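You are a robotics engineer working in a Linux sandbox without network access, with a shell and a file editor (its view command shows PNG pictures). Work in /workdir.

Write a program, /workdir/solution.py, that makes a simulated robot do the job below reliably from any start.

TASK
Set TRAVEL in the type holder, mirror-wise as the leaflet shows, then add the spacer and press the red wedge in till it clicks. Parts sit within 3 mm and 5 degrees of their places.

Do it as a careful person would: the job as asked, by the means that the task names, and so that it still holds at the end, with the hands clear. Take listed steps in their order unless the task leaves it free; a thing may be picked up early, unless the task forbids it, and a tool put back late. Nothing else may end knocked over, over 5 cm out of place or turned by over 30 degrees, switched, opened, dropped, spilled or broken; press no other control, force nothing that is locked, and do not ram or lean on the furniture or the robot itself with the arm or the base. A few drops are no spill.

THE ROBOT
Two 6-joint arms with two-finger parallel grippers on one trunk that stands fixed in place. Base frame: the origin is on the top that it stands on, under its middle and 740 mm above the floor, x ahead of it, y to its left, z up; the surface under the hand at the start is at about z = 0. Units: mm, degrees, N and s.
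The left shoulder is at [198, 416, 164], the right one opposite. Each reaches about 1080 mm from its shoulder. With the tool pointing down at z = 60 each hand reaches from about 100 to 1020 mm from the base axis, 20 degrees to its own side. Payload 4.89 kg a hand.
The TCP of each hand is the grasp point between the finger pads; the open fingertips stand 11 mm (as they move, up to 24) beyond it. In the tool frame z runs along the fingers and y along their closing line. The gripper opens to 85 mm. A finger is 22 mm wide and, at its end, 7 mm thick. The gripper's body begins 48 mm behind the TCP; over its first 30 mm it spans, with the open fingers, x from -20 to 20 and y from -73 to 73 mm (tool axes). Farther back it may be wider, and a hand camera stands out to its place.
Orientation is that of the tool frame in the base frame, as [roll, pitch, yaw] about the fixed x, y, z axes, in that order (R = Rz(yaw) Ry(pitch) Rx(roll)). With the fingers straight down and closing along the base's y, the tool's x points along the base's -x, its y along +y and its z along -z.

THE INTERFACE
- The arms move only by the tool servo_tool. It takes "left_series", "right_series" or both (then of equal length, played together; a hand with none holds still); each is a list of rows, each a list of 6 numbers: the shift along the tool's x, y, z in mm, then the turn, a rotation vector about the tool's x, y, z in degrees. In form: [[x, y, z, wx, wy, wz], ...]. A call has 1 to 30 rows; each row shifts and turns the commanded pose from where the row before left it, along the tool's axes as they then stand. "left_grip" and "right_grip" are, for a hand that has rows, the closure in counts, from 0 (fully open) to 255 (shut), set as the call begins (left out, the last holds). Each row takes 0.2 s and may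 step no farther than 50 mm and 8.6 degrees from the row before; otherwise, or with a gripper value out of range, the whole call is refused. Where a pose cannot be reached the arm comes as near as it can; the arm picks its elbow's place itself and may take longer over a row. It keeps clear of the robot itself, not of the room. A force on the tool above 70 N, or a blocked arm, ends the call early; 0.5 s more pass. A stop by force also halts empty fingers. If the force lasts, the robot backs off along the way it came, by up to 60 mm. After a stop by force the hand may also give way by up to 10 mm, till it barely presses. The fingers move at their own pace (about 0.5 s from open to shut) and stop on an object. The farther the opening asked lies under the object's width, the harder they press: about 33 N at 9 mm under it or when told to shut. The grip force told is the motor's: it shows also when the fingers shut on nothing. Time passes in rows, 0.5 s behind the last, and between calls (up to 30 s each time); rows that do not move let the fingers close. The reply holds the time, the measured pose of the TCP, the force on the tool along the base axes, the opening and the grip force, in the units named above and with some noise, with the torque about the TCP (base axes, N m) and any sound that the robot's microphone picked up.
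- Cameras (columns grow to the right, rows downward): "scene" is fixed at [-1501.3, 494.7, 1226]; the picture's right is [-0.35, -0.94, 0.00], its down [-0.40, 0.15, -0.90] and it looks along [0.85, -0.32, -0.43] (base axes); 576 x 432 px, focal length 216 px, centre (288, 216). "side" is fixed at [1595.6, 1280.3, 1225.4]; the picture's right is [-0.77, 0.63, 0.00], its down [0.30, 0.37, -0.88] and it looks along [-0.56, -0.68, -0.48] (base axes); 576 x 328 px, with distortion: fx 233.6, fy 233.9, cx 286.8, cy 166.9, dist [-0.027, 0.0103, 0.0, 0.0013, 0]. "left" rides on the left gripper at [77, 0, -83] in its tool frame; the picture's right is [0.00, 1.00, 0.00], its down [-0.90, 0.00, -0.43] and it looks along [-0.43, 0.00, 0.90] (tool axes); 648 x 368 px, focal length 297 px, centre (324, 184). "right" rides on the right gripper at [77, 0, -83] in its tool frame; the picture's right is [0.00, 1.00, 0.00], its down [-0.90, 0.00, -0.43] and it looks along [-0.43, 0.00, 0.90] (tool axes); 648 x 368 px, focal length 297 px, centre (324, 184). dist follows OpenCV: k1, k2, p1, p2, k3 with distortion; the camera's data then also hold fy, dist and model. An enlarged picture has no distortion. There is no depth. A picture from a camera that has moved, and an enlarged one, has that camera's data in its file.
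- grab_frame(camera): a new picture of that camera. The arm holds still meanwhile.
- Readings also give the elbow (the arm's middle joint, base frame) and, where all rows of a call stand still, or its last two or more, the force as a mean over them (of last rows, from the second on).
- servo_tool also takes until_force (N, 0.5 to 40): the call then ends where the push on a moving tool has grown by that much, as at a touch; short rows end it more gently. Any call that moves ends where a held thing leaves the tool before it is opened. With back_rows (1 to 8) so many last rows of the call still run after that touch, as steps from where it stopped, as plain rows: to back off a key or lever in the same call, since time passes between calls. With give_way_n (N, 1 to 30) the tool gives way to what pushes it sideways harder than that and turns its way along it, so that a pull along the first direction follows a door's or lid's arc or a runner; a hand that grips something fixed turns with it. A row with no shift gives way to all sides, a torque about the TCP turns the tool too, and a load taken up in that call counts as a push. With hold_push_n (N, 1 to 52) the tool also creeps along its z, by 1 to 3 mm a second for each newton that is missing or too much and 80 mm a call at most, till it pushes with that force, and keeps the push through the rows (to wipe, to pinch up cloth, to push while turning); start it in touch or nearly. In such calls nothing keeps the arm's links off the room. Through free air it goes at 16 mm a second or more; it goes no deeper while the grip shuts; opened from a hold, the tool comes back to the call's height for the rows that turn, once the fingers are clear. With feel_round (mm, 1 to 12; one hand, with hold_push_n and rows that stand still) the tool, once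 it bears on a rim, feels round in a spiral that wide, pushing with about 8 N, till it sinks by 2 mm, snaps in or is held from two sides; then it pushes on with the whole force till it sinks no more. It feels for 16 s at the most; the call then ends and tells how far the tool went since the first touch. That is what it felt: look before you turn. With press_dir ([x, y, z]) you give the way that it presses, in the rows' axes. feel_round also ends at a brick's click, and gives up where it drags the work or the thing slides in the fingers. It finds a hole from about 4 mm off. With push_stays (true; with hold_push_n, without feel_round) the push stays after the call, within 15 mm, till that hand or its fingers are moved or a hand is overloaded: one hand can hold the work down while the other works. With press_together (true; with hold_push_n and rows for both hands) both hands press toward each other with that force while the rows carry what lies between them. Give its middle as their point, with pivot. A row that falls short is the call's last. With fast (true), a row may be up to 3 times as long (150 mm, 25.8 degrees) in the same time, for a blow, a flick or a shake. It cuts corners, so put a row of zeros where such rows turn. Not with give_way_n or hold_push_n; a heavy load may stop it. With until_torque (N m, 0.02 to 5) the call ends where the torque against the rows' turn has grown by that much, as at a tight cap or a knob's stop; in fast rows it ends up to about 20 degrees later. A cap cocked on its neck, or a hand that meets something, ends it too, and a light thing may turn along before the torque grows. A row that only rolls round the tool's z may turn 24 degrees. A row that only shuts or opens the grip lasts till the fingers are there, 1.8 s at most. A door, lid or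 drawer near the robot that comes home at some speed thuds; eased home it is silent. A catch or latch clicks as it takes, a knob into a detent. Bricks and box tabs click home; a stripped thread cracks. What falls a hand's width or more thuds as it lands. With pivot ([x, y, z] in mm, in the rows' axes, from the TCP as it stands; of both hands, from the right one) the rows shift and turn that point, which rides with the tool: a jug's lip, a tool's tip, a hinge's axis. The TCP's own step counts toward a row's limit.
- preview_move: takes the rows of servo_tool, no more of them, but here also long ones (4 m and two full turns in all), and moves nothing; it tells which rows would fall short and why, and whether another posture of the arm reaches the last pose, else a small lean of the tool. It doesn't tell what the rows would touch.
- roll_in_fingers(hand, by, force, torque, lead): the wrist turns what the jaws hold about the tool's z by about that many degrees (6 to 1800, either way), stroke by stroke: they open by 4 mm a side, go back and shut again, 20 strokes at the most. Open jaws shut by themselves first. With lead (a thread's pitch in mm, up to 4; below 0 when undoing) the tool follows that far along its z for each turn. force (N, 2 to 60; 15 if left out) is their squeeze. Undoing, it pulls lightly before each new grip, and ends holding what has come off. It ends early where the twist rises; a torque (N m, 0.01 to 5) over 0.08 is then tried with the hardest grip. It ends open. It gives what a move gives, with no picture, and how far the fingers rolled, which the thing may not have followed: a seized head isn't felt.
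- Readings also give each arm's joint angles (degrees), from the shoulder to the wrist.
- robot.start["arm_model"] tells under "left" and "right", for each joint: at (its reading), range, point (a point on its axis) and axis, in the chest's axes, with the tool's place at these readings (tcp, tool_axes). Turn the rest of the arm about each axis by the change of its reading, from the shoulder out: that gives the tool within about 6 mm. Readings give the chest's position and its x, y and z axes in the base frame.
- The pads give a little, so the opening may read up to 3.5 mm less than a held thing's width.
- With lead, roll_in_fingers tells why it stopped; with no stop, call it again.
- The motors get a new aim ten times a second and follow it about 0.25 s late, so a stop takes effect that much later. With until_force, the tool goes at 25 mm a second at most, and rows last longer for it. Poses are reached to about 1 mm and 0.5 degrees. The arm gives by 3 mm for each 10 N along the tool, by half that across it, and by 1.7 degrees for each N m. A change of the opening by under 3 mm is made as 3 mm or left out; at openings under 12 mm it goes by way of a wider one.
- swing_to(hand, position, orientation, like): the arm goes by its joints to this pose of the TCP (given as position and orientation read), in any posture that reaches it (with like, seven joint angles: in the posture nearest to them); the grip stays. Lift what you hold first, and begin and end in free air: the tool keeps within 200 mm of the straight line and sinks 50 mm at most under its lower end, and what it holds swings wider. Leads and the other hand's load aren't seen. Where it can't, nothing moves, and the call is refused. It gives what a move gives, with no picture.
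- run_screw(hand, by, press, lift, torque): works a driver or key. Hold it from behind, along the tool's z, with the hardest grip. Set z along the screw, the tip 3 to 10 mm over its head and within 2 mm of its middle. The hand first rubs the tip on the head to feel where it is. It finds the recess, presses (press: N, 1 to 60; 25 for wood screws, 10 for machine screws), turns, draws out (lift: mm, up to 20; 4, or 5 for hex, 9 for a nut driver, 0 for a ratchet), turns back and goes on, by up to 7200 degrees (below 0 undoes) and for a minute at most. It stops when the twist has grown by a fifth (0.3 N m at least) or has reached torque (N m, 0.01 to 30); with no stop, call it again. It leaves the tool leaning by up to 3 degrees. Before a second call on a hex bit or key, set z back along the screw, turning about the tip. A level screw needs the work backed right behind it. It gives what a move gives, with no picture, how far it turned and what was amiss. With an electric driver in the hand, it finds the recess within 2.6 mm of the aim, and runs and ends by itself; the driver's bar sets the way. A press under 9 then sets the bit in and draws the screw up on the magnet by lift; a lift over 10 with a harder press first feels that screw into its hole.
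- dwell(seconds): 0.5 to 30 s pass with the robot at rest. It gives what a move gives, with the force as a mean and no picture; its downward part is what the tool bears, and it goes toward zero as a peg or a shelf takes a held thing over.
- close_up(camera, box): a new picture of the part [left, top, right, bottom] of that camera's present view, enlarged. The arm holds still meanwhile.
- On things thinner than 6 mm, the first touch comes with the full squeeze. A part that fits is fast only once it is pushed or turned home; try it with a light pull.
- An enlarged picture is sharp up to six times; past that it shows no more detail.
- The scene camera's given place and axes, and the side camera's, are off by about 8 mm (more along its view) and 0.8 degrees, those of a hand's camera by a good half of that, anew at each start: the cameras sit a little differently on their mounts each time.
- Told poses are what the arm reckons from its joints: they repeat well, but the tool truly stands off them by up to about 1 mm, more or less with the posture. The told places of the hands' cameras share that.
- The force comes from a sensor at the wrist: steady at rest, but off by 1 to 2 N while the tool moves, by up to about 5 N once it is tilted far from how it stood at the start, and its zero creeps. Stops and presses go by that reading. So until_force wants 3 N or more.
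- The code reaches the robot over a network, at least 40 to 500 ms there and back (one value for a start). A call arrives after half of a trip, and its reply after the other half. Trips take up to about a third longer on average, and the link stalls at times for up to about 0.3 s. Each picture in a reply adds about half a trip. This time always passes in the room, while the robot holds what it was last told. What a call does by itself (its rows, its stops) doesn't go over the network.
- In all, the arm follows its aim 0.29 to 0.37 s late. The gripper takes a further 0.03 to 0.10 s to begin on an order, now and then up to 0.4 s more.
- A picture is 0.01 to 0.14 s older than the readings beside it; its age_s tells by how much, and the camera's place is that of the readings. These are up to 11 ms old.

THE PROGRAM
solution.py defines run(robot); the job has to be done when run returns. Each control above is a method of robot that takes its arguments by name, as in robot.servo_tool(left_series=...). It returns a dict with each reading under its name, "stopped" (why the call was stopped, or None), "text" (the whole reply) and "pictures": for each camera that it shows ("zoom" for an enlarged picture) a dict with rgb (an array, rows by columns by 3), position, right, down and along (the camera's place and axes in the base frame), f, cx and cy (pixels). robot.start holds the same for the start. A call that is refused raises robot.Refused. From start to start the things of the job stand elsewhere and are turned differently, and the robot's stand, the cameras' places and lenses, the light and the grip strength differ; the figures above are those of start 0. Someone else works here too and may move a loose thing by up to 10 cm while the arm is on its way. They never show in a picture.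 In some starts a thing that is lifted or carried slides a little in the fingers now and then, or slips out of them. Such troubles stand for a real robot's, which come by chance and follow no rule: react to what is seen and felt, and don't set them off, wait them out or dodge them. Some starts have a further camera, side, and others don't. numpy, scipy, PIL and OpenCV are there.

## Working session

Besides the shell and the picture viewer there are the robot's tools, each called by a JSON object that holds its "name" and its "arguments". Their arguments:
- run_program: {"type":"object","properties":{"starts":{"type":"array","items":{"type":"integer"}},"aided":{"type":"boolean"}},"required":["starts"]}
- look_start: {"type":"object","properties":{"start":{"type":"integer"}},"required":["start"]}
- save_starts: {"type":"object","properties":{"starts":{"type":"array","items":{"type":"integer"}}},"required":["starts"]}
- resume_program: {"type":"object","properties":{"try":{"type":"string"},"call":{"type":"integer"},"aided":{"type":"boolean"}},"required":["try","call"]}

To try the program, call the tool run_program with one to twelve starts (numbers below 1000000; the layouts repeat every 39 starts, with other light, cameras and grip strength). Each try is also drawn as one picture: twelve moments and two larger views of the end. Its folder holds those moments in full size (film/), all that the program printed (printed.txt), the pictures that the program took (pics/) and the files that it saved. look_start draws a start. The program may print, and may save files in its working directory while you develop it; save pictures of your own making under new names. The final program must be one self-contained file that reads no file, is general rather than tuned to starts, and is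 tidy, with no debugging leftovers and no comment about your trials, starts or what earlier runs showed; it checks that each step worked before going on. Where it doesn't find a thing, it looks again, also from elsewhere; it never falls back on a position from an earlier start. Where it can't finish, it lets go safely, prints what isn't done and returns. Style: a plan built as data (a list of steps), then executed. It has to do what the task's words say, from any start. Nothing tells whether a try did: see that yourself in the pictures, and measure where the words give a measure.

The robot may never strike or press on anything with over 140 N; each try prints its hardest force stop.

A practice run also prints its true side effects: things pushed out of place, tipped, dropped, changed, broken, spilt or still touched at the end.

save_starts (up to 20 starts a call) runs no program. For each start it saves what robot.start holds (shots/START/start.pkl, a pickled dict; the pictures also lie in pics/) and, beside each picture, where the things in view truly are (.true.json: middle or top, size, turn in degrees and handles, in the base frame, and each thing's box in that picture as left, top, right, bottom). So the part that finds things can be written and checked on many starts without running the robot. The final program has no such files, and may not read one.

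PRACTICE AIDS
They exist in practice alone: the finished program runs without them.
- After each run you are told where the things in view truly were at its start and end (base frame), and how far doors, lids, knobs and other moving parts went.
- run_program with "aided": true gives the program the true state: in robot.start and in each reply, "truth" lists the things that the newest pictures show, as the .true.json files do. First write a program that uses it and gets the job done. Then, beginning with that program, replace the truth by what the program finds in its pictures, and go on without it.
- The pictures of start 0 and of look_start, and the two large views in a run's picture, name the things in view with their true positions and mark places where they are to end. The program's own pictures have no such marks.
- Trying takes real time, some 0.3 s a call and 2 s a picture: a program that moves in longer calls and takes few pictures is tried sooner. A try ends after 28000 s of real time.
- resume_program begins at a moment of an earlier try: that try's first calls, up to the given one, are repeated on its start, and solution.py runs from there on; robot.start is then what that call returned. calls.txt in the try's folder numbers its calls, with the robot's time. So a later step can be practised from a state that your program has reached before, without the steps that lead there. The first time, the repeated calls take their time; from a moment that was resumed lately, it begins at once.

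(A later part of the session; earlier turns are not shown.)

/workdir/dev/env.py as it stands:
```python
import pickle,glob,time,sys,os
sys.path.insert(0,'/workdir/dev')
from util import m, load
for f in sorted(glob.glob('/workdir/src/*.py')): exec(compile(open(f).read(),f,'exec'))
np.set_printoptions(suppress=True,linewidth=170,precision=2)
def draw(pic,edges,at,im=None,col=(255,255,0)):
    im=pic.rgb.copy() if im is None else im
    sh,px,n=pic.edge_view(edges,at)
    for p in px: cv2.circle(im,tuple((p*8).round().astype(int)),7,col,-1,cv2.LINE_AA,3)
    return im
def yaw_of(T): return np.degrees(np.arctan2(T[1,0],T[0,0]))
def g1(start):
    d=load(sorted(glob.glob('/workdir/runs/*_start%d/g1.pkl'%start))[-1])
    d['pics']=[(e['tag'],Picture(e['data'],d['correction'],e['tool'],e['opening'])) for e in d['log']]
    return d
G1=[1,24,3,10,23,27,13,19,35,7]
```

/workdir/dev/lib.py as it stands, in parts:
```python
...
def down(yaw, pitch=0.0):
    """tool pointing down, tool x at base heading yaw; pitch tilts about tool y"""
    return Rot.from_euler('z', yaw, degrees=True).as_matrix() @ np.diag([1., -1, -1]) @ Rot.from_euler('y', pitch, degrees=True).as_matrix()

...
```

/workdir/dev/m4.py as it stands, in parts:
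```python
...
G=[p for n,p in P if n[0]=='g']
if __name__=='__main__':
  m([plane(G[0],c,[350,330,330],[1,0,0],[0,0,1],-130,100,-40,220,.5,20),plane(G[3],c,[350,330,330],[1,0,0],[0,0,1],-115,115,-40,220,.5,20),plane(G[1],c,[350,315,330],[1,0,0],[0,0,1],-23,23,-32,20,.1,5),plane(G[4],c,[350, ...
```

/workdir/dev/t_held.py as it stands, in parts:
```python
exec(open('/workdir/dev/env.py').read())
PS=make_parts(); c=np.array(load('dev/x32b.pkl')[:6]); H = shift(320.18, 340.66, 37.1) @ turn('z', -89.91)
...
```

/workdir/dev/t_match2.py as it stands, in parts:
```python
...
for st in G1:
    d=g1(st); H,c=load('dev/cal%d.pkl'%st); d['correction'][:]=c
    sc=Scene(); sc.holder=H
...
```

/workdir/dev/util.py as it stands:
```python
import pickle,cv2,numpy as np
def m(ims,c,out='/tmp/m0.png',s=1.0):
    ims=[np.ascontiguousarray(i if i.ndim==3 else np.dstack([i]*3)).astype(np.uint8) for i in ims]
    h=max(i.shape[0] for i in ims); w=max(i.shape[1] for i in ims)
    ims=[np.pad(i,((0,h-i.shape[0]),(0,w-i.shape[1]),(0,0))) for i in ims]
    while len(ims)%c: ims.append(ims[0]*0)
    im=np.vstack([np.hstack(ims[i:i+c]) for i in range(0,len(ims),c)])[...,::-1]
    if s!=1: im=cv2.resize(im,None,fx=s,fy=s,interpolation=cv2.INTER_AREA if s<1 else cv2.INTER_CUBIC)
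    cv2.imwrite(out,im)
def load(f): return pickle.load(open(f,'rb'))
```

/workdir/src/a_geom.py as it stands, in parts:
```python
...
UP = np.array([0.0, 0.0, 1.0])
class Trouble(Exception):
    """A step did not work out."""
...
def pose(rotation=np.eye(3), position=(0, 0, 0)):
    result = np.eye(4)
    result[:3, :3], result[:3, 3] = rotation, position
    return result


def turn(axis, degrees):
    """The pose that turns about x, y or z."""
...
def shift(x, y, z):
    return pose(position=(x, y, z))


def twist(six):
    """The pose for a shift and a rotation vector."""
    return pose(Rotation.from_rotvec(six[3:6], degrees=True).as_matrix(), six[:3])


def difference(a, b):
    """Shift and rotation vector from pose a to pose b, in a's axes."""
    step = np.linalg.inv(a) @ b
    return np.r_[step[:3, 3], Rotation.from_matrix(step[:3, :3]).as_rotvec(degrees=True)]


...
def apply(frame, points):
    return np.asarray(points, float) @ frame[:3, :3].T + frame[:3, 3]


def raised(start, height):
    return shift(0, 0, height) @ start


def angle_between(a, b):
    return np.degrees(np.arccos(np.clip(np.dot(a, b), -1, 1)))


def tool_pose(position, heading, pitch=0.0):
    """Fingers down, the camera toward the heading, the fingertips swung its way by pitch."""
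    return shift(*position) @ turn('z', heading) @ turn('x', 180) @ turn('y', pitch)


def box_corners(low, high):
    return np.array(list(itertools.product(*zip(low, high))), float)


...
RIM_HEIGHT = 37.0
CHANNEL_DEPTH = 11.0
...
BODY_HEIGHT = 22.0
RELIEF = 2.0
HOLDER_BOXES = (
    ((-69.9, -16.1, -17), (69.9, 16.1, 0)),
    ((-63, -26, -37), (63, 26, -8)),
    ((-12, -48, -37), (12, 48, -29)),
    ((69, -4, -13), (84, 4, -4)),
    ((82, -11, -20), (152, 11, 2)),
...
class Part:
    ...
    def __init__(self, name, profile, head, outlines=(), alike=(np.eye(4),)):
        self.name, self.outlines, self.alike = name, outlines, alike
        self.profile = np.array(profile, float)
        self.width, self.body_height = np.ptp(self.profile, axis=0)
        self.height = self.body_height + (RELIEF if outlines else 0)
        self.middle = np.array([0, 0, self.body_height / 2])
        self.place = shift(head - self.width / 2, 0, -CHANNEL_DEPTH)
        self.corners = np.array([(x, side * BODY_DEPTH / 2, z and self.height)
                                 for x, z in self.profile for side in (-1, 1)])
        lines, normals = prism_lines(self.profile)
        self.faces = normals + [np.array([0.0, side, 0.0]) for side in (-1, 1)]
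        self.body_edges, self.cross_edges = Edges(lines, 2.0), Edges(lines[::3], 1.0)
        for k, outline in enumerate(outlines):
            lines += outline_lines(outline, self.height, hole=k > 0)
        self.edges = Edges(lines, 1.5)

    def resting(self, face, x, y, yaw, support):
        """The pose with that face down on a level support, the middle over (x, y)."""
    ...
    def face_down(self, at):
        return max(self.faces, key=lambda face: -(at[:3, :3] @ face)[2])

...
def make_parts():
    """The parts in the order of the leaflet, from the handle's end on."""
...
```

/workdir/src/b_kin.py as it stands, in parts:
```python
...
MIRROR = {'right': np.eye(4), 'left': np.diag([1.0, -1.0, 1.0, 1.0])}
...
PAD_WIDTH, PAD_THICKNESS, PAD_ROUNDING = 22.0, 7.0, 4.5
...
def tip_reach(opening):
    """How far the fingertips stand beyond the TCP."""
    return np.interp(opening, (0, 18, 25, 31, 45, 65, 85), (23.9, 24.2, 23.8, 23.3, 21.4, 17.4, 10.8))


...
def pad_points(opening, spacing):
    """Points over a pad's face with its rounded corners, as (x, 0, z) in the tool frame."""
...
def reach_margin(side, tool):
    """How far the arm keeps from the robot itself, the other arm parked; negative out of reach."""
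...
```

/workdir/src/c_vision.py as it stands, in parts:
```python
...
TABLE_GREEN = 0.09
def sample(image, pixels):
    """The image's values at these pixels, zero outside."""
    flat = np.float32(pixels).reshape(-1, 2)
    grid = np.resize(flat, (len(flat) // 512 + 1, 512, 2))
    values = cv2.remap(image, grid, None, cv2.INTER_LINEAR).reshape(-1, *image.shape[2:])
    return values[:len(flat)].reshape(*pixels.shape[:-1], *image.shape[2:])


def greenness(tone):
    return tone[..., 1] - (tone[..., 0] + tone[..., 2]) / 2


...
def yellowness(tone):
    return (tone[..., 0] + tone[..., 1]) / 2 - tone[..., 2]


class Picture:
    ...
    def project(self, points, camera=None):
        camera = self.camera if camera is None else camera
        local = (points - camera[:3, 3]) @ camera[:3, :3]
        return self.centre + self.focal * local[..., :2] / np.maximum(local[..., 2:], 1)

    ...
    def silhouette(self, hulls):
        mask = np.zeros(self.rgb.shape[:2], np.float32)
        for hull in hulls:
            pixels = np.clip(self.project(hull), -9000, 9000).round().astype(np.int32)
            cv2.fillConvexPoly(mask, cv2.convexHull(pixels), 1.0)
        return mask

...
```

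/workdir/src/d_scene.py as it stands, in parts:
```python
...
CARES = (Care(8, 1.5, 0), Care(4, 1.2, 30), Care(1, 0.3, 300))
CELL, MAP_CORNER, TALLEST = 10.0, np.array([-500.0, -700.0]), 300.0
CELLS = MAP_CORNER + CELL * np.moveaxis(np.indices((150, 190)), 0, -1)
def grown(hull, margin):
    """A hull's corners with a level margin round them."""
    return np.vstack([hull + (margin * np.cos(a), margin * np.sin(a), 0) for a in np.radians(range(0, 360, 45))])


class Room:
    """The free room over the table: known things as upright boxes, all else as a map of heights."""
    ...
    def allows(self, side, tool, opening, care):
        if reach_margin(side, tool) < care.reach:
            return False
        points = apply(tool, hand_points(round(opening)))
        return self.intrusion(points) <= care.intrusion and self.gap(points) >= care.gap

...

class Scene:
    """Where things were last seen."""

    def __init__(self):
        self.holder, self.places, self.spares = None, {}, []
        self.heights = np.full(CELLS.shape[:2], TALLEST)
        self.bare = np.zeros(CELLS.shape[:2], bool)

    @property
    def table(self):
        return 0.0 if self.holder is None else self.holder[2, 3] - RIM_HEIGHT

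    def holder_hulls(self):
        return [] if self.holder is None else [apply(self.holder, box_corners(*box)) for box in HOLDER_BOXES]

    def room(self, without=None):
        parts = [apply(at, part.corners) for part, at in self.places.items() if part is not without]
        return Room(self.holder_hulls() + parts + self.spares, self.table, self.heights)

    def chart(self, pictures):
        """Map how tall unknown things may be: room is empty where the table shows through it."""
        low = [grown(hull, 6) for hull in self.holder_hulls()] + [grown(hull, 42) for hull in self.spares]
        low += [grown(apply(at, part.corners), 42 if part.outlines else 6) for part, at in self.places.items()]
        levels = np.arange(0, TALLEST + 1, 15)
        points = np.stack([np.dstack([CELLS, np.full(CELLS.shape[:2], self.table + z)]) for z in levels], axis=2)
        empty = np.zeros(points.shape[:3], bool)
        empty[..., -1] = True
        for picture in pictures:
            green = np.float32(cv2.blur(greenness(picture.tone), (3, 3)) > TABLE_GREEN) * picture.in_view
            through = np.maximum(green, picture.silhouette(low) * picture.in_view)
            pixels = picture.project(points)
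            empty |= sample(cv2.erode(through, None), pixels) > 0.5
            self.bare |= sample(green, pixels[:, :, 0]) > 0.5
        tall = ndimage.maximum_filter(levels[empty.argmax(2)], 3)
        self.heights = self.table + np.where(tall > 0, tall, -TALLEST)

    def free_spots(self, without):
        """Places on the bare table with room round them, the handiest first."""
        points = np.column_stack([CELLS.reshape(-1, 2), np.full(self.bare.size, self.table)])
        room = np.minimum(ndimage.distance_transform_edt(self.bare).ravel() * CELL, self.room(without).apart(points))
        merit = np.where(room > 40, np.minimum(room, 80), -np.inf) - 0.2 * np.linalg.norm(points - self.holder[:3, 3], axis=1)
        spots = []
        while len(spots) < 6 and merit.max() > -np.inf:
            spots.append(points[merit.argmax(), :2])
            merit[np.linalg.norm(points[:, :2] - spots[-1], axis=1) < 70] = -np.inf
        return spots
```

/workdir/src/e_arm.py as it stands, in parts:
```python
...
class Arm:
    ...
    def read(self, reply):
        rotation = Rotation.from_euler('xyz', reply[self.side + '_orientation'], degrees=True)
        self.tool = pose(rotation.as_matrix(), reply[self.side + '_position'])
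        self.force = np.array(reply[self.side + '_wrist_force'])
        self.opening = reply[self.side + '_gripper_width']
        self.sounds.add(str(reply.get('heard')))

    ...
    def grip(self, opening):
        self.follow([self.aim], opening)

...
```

```bash
cd /workdir; cat > src/f_plan.py <<'E'
# ---------------------------------------------------------------- choosing grips

HOVER = 50.0
FINGER_ROOM = 8.0
STEEPEST_GRIP = 62.0
Grasp = namedtuple('Grasp', 'tool width cost')
Move = namedtuple('Move', 'side start grasp goal')


def grasp_within(part, approach, closing, limits, asides, cost):
    """The grip from that way whose pads cover most of the part and keep within the (normal, least) limits."""
    axes = np.column_stack([np.cross(closing, approach), closing, approach])
    width = np.ptp(part.corners @ closing)
    aside, depth = (grid.ravel() for grid in np.meshgrid(asides, np.arange(-10, 3.1, 0.25)))
    tcp = part.middle + np.outer(aside, axes[:, 0]) + np.outer(depth - tip_reach(width), approach)
    pad, inner = pad_points(width, 1.0) @ axes.T, (part.inner - part.middle) @ axes
    cover = ((np.abs(inner[:, 0] - aside[:, None]) < PAD_WIDTH / 2) & (inner[:, 2] < depth[:, None])).mean(1)
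    for normal, least in limits:
        cover[tcp @ normal + (pad @ normal).min() < least] = 0
    best = np.argmax(cover + 0.001 * (depth - np.abs(aside)))
    if cover[best] < 0.12:
        return None
    return Grasp(pose(axes, tcp[best]), width, cost + 100 * max(0.3 - cover[best], 0))


@functools.lru_cache(None)
def setting_grasps(part):
    """Grips that leave the pads clear of the rim and of the part before, upright or leaning along the channel."""
    grasps = []
    for lean, side in itertools.product(range(-40, 41, 10), (1, -1)):
        clear = apply(turn('y', max(lean, 0)), (-1, 0, 0))
        limits = [(UP, CHANNEL_DEPTH + 2), (clear, clear @ (part.width / 2, 0, BODY_HEIGHT + RELIEF) + 0.5)]
        grasps.append(grasp_within(part, apply(turn('y', lean), -UP), np.array([0, side, 0]), limits,
                                   np.arange(-15, 15.1, 0.25), abs(lean)))
    return [grasp for grasp in grasps if grasp]


@functools.lru_cache(None)
def turning_grasps(part, face, onto):
    """Grips that take the part off one face and put it down on the same or a neighbouring one."""
    downs, grasps = np.array([part.faces[face], part.faces[onto]]), []
    limits = [(-down, 2.5 - (part.corners @ down).max()) for down in downs]
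    swing = angle_between(*downs) / 2
    for closing in part.closings:
        if swing > 55 or np.abs(downs @ closing).max() > 0.01:
            continue
        for tilt, aside in itertools.product(range(-45, 46, 15), (0, 5, -5, 9, -9)):
            if swing + abs(tilt) < STEEPEST_GRIP:
                approach = apply(twist(np.r_[0, 0, 0, closing * tilt]), downs.sum(0) / np.linalg.norm(downs.sum(0)))
                grasps.append(grasp_within(part, approach, closing, limits, [aside], swing + abs(tilt) + abs(aside)))
    return [grasp for grasp in grasps if grasp]


def pressing_poses(point):
    """Poses that put the lowest part of the shut fingertips on the point, with their lean."""
    for lean, heading in itertools.product((0, 15, -15, 30, -30, 45, -45), range(0, 360, 30)):
        tool = tool_pose((0, 0, 0), heading, lean)
        tips = apply(tool, pad_points(0, 1.0))
        yield shift(*(point - tips[tips[:, 2] < tips[:, 2].min() + 0.1].mean(0))) @ tool, abs(lean)


class Planner:
    """Chooses the next move of one part: straight to its place, or first to a free spot for a new grip."""

    def __init__(self, scene, part, side, failures):
        self.scene, self.part, self.failures = scene, part, failures
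        self.room, self.spots = scene.room(part), scene.free_spots(part)
        self.sides = {name: 0 if name == side else 14 for name in MIRROR}
        self.care, self.settings, self.stages = CARES[0], [], {}

    def can_reach(self, side, tool, opening):
        """Whether the hand can come down to that pose, and has not failed there twice."""
        if -tool[2, 2] < np.cos(np.radians(STEEPEST_GRIP)) or abs(tool[2, 1]) > 0.3:
            return False
        misses = [difference(tool, failed) for name, failed in self.failures if name == side]
        return (sum(np.linalg.norm(miss) < 8 for miss in misses) < 2
                and all(self.room.allows(side, raised(tool, height), opening, self.care) for height in (0, HOVER)))

    def can_grip(self, side, at, grasp):
        return self.can_reach(side, at @ grasp.tool, grasp.width + FINGER_ROOM)

    def by_cost(self, grasps):
        return sorted(((grasp.cost + extra, side, grasp) for grasp in grasps for side, extra in self.sides.items()),
                      key=lambda option: option[0])

    def rests(self, face):
        """Poses on the free spots with that face down."""
        return [self.part.resting(self.part.faces[face], *spot, yaw, self.scene.table)
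                for spot in self.spots for yaw in range(0, 360, 30)]

    def good_rests(self, face, stops):
        """Those rests from which the part gets to its place with that many more stops."""
        if (face, stops) not in self.stages:
            self.stages[face, stops] = [at for at in self.rests(face) if self.move_from(at, stops)]
        return self.stages[face, stops]

    def move_from(self, at, stops):
        """The first move of a way to the part's place with that many stops, or None."""
        part = self.part
        if stops == 0:
            return next((Move(side, at @ alike, grasp, None) for _, side, grasp in self.settings
                         for alike in part.alike if self.can_grip(side, at @ alike, grasp)), None)
        face = part.face_down(at)
        for onto in range(len(part.faces)):
            grasps = turning_grasps(part, face, onto)
            if grasps and (goals := self.good_rests(onto, stops - 1)):
                for _, side, grasp in self.by_cost(grasps):
                    if self.can_grip(side, at, grasp):
                        for goal in goals:
                            if self.can_grip(side, goal, grasp):
                                return Move(side, at, grasp, goal)
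        return None

    def next_move(self):
        place = self.scene.holder @ self.part.place
        for self.care in CARES:
            options = [option for option in self.by_cost(setting_grasps(self.part))
                       if self.can_grip(option[1], place, option[2])]
            if options:
                self.settings = [option for option in options if option[0] < options[0][0] + 16]
                break
        for self.care in CARES:
            self.stages = {}
            for stops in range(3):
                if move := self.move_from(self.scene.places[self.part], stops):
                    return move
        raise Trouble('no grip will take it to its place')

    def way_down(self, side, grasp, face):
        """A free spot where the part can be left with this grip."""
        for self.care in CARES:
            for at in self.rests(face):
                if self.can_grip(side, at, grasp):
                    return at
        raise Trouble('there is no room to put it down')

    def press(self, point):
        """The hand and the pose with which to press on the point."""
        options = [(lean + extra, side, tool) for tool, lean in pressing_poses(point)
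                   for side, extra in self.sides.items()]
        for self.care in CARES:
            for _, side, tool in sorted(options, key=lambda option: option[0]):
                if self.can_reach(side, tool, 0):
                    return side, tool
        raise Trouble('neither hand can get at it')


E
python - <<'E'
s=open('/workdir/src/a_geom.py').read()
s=s.replace('''        self.body_edges, self.cross''','''        self.closings = [face for face in self.faces if not (outlines and face[2])
                         and any(face @ other < -0.999 for other in self.faces)]
        lattice = itertools.product(*[np.arange(low + 0.5, high, 1.5) for low, high
                                      in zip(self.corners.min(0), self.corners.max(0))])
        self.inner = np.array([(x, y, z) for x, y, z in lattice
                               if cv2.pointPolygonTest(np.float32(self.profile), (x, z), False) > 0])
        self.body_edges, self.cross''')
s=s.replace('''        return max(self.faces, key=lambda face: -(at[:3, :3] @ face)[2])''','''        return int(np.argmin(np.array(self.faces) @ at[2, :3]))''')
open('/workdir/src/a_geom.py','w').write(s)
s=open('/workdir/src/d_scene.py').read()
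i=s.index('class Scene'); j=s.index('    def free_spots')
s=s[:i]+'''class Scene:
    """Where things were last seen.  Spares are the hulls of letters that the word does not need."""

    def __init__(self):
        self.holder, self.places, self.spares, self.pictures = None, {}, [], []
        self.heights = np.full(CELLS.shape[:2], TALLEST)
        self.bare, self.case = np.zeros(CELLS.shape[:2], bool), []

    @property
    def table(self):
        return 0.0 if self.holder is None else self.holder[2, 3] - RIM_HEIGHT

    def holder_hulls(self):
        return [] if self.holder is None else [apply(self.holder, box_corners(*box)) for box in HOLDER_BOXES]

    def part_hulls(self, without=None):
        return [apply(at, part.corners) for part, at in self.places.items() if part is not without]

    def room(self, without=None):
        return Room(self.holder_hulls() + self.part_hulls(without) + self.spares, self.table, self.heights)

    def is_set(self, part, tolerance):
        """Whether the part was last seen at its place, within tolerance (mm) and 4 degrees."""
        if part not in self.places:
            return False
        misses = [difference(self.holder @ part.place, self.places[part] @ alike) for alike in part.alike]
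        return any(np.linalg.norm(miss[:3]) < tolerance and np.linalg.norm(miss[3:]) < 4 for miss in misses)

    def chart(self):
        """Map how tall unknown things may be: room is empty where the table or the type case shows through it."""
        known = [grown(hull, 7) for hull in self.holder_hulls() + self.part_hulls()]
        levels = np.arange(0, TALLEST + 1, 15)
        points = np.stack([np.dstack([CELLS, np.full(CELLS.shape[:2], self.table + z)]) for z in levels], axis=2)
        empty = np.zeros(points.shape[:3], bool)
        empty[..., -1] = True
        for picture in self.pictures:
            green = cv2.blur(greenness(picture.tone), (3, 3)) > TABLE_GREEN
            wooden = cv2.blur(yellowness(picture.tone), (9, 9)) > 0.05
            through = (green | (wooden & (picture.silhouette(self.case) > 0)) | (picture.silhouette(known) > 0))
            through = cv2.morphologyEx(np.float32(through), cv2.MORPH_CLOSE, np.ones((5, 5))) * picture.in_view
            pixels = picture.project(points)
            empty |= sample(cv2.erode(through, None), pixels) > 0.5
            self.bare |= sample(green * picture.in_view, pixels[:, :, 0]) > 0.5
        tall = ndimage.maximum_filter(levels[empty.argmax(2)], 3)
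        self.heights = self.table + np.where(tall > 0, tall, -TALLEST)

'''+s[j:]
s=s.replace('''        merit = np.where(room > 40, np.minimum(room, 80), -np.inf) - 0.2 * np.linalg.norm(points - self.holder[:3, 3], axis=1)
''','''        far = np.linalg.norm(points - self.holder[:3, 3], axis=1)
        merit = np.where(room > 40, np.minimum(room, 80) - 0.2 * far, -np.inf)
''').replace("while len(spots) < 6","while len(spots) < 8")
open('/workdir/src/d_scene.py','w').write(s)
E
cat > dev/t_plan.py <<'E'
exec(open('/workdir/dev/env.py').read())
PS=make_parts(); P={p.name:p for p in PS}
for n in ('T','spacer','wedge'): print(n,[(round(g.cost),g.tool[:3,3].round(1).tolist()) for g in setting_grasps(P[n])[::2]])
def scene_of(st):
    d=g1(st); H,c=load('dev/cal%d.pkl'%st); d['correction'][:]=c
    sc=Scene(); sc.holder=H; sc.pictures=[p for t,p in d['pics'][:3]]
    for k,v in d['truth'].items():
        x,y,_=v['centre']
        if 'brass' in k:
            n=k[13].upper(); p=P.get(n,P['A']); at=p.resting(p.faces[0],x,y,v['yaw'],sc.table+5); sc.case.append(grown(apply(at,p.corners),70))
            if n in P: sc.places[p]=at
            else: sc.spares.append(grown(apply(at,p.corners),1.5))
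        if 'spacer' in k: p=P['spacer']; sc.places[p]=p.resting(p.faces[0],x,y,v['yaw'],sc.table)
        if 'wedge' in k: p=P['wedge']; sc.places[p]=p.resting(p.faces[3],x,y,v['yaw'],sc.table)
    sc.chart(); return sc
def chart_im(sc):
    im=cv2.applyColorMap(np.uint8(np.clip(sc.heights,0,300)*.85),cv2.COLORMAP_JET)[...,::-1].copy(); im[sc.bare&(sc.heights<0)]=(0,90,0)
    im=cv2.resize(im,None,fx=4,fy=4,interpolation=cv2.INTER_NEAREST); f=lambda p:((np.asarray(p)[...,:2]-MAP_CORNER)/CELL*4+2)[...,::-1].astype(np.int32)
    for h in sc.holder_hulls()+sc.part_hulls()+sc.spares: cv2.polylines(im,[cv2.convexHull(f(h))],True,(255,255,255))
    for k,s in enumerate(sc.free_spots(None)): cv2.putText(im,str(k),tuple(f(s)+(-4,4)),0,.4,(255,255,0))
    return im[120:480,160:660]
if __name__=='__main__':
  ims=[]
  for st in G1:
    sc=scene_of(st); ims.append(chart_im(sc)); side='left'; o='%d H%s'%(st,sc.holder[:2,3].round())
    t0=time.time()
    for part in PS:
        if part not in sc.places: continue
        o+=' | '+part.name[0]
        for k in range(4):
            pl=Planner(sc,part,side,[])
            try: mv=pl.next_move()
            except Trouble as e: o+=' FAIL'; sc.places[part]=sc.holder@part.place; break
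            side=mv.side; tilt=angle_between((mv.start@mv.grasp.tool)[:3,2],-UP)
            o+=' %s%d%s'%(side[0].upper(),round(tilt),'!'*CARES.index(pl.care))
            if mv.goal is None: o+='m%d'%reach_margin(side,sc.holder@part.place@mv.grasp.tool); sc.places[part]=sc.holder@part.place; break
            sc.places[part]=mv.goal
    pl=Planner(sc,PS[-1],side,[]); s,t=pl.press(apply(sc.holder@PS[-1].place,(0,0,23))); o+=' press %s%d'%(s[0],angle_between(t[:3,2],-UP))
    print(o,'%.0fs'%(time.time()-t0))
  m(ims,4)
E
python dev/t_plan.py
```

```text
T [(49, [-15.1, 0.0, 36.8]), (37, [-12.9, 0.0, 37.8]), (23, [-10.0, 0.0, 38.4]), (10, [-7.3, 0.0, 38.1]), (0, [-4.0, 0.0, 37.2]), (10, [-1.6, 0.0, 38.1]), (20, [0.4, 0.0, 38.4]), (31, [2.3, 0.0, 37.9]), (44, [3.4, 0.0, 36.8])]
spacer [(38, [-11.7, 0.0, 38.4]), (19, [-8.8, 0.0, 38.1]), (0, [-5.5, 0.0, 37.2]), (14, [-3.9, 0.0, 38.0]), (27, [-1.1, 0.0, 38.3]), (41, [0.5, 0.0, 37.9])]
wedge [(52, [-16.1, 0.0, 36.9]), (38, [-13.8, 0.0, 37.9]), (21, [-11.0, 0.0, 38.3]), (10, [-8.1, 0.0, 38.2]), (0, [-4.8, 0.0, 37.2]), (10, [-2.6, 0.0, 38.0]), (20, [-0.5, 0.0, 38.2]), (30, [1.4, 0.0, 37.9]), (45, [2.5, 0.0, 36.9])]
1 H[255. 155.] | T L30m52 | R L0m93 | A L0m90 | V L0m88 | E L0m87 | L L0m86 | s L0 L0m85 | w L24 R0m95 press r0 4s
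24 H[219. 440.] | T L0 R20m30 | R L15 R10m12 | A L0 R20m18 | V L0 R20m12 | E L0 R20m8 | L L0 R30m10 | s R30 R30m6 | w R39 R40m8 press l14 1s
3 H[320. 339.] | T L0m59 | R L0m54 | A L0m49 | V L0m45 | E L0m41 | L L0m39 | s R0m37 | w R24 R0m34 press r0 0s
10 H[255. 155.] | T R30m24 | R R0m109 | A R0m121 | V L30m98 | E L20m93 | L L10m89 | s R0 R10m89 | w L15! L39 R0m94 press r0 2s
23 H[270. 390.] | T L0m11 | R L30 L0m8 | A L10m8 | V L15 R0m23 | E L0 R0m19 | L L0 R0m15 | s R0 R0m10 | w R0 R39 R10m19 press r0 1s
27 H[270. 440.] | T L15 R0m22 | R L15 R0m19 | A L15 R0m14 | V L15 R0m9 | E L15 R10m16 | L L10m27 | s L30 L0m9 | w R0 R39 R20m15 press l0 2s
13 H[254. 156.] | T L0m95 | R L0m92 | A L0m89 | V L0m87 | E L0m86 | L L0m85 | s L30!! R0m98 | w R39 R0m94 press r0 9s
19 H[271. 440.] | T L0 R0m23 | R L0 R0m19 | A L0 R0m14 | V L0 L10m16 | E L10m22 | L L10m28 | s R15 L0m10 | w R39 L0m12 press l0 1s
35 H[254. 156.] | T L0m95 | R L0m92 | A L0m90 | V L0m88 | E L0m86 | L L0m85 | s L0 L0m85 press l0 0s
7 H[319. 341.] | T L0m58 | R L0m53 | A L0 L0m48 | V L0m44 | E L0 L0m41 | L L0m38 | s R0m37 | w R39!! R0m33 press r0 2s
```

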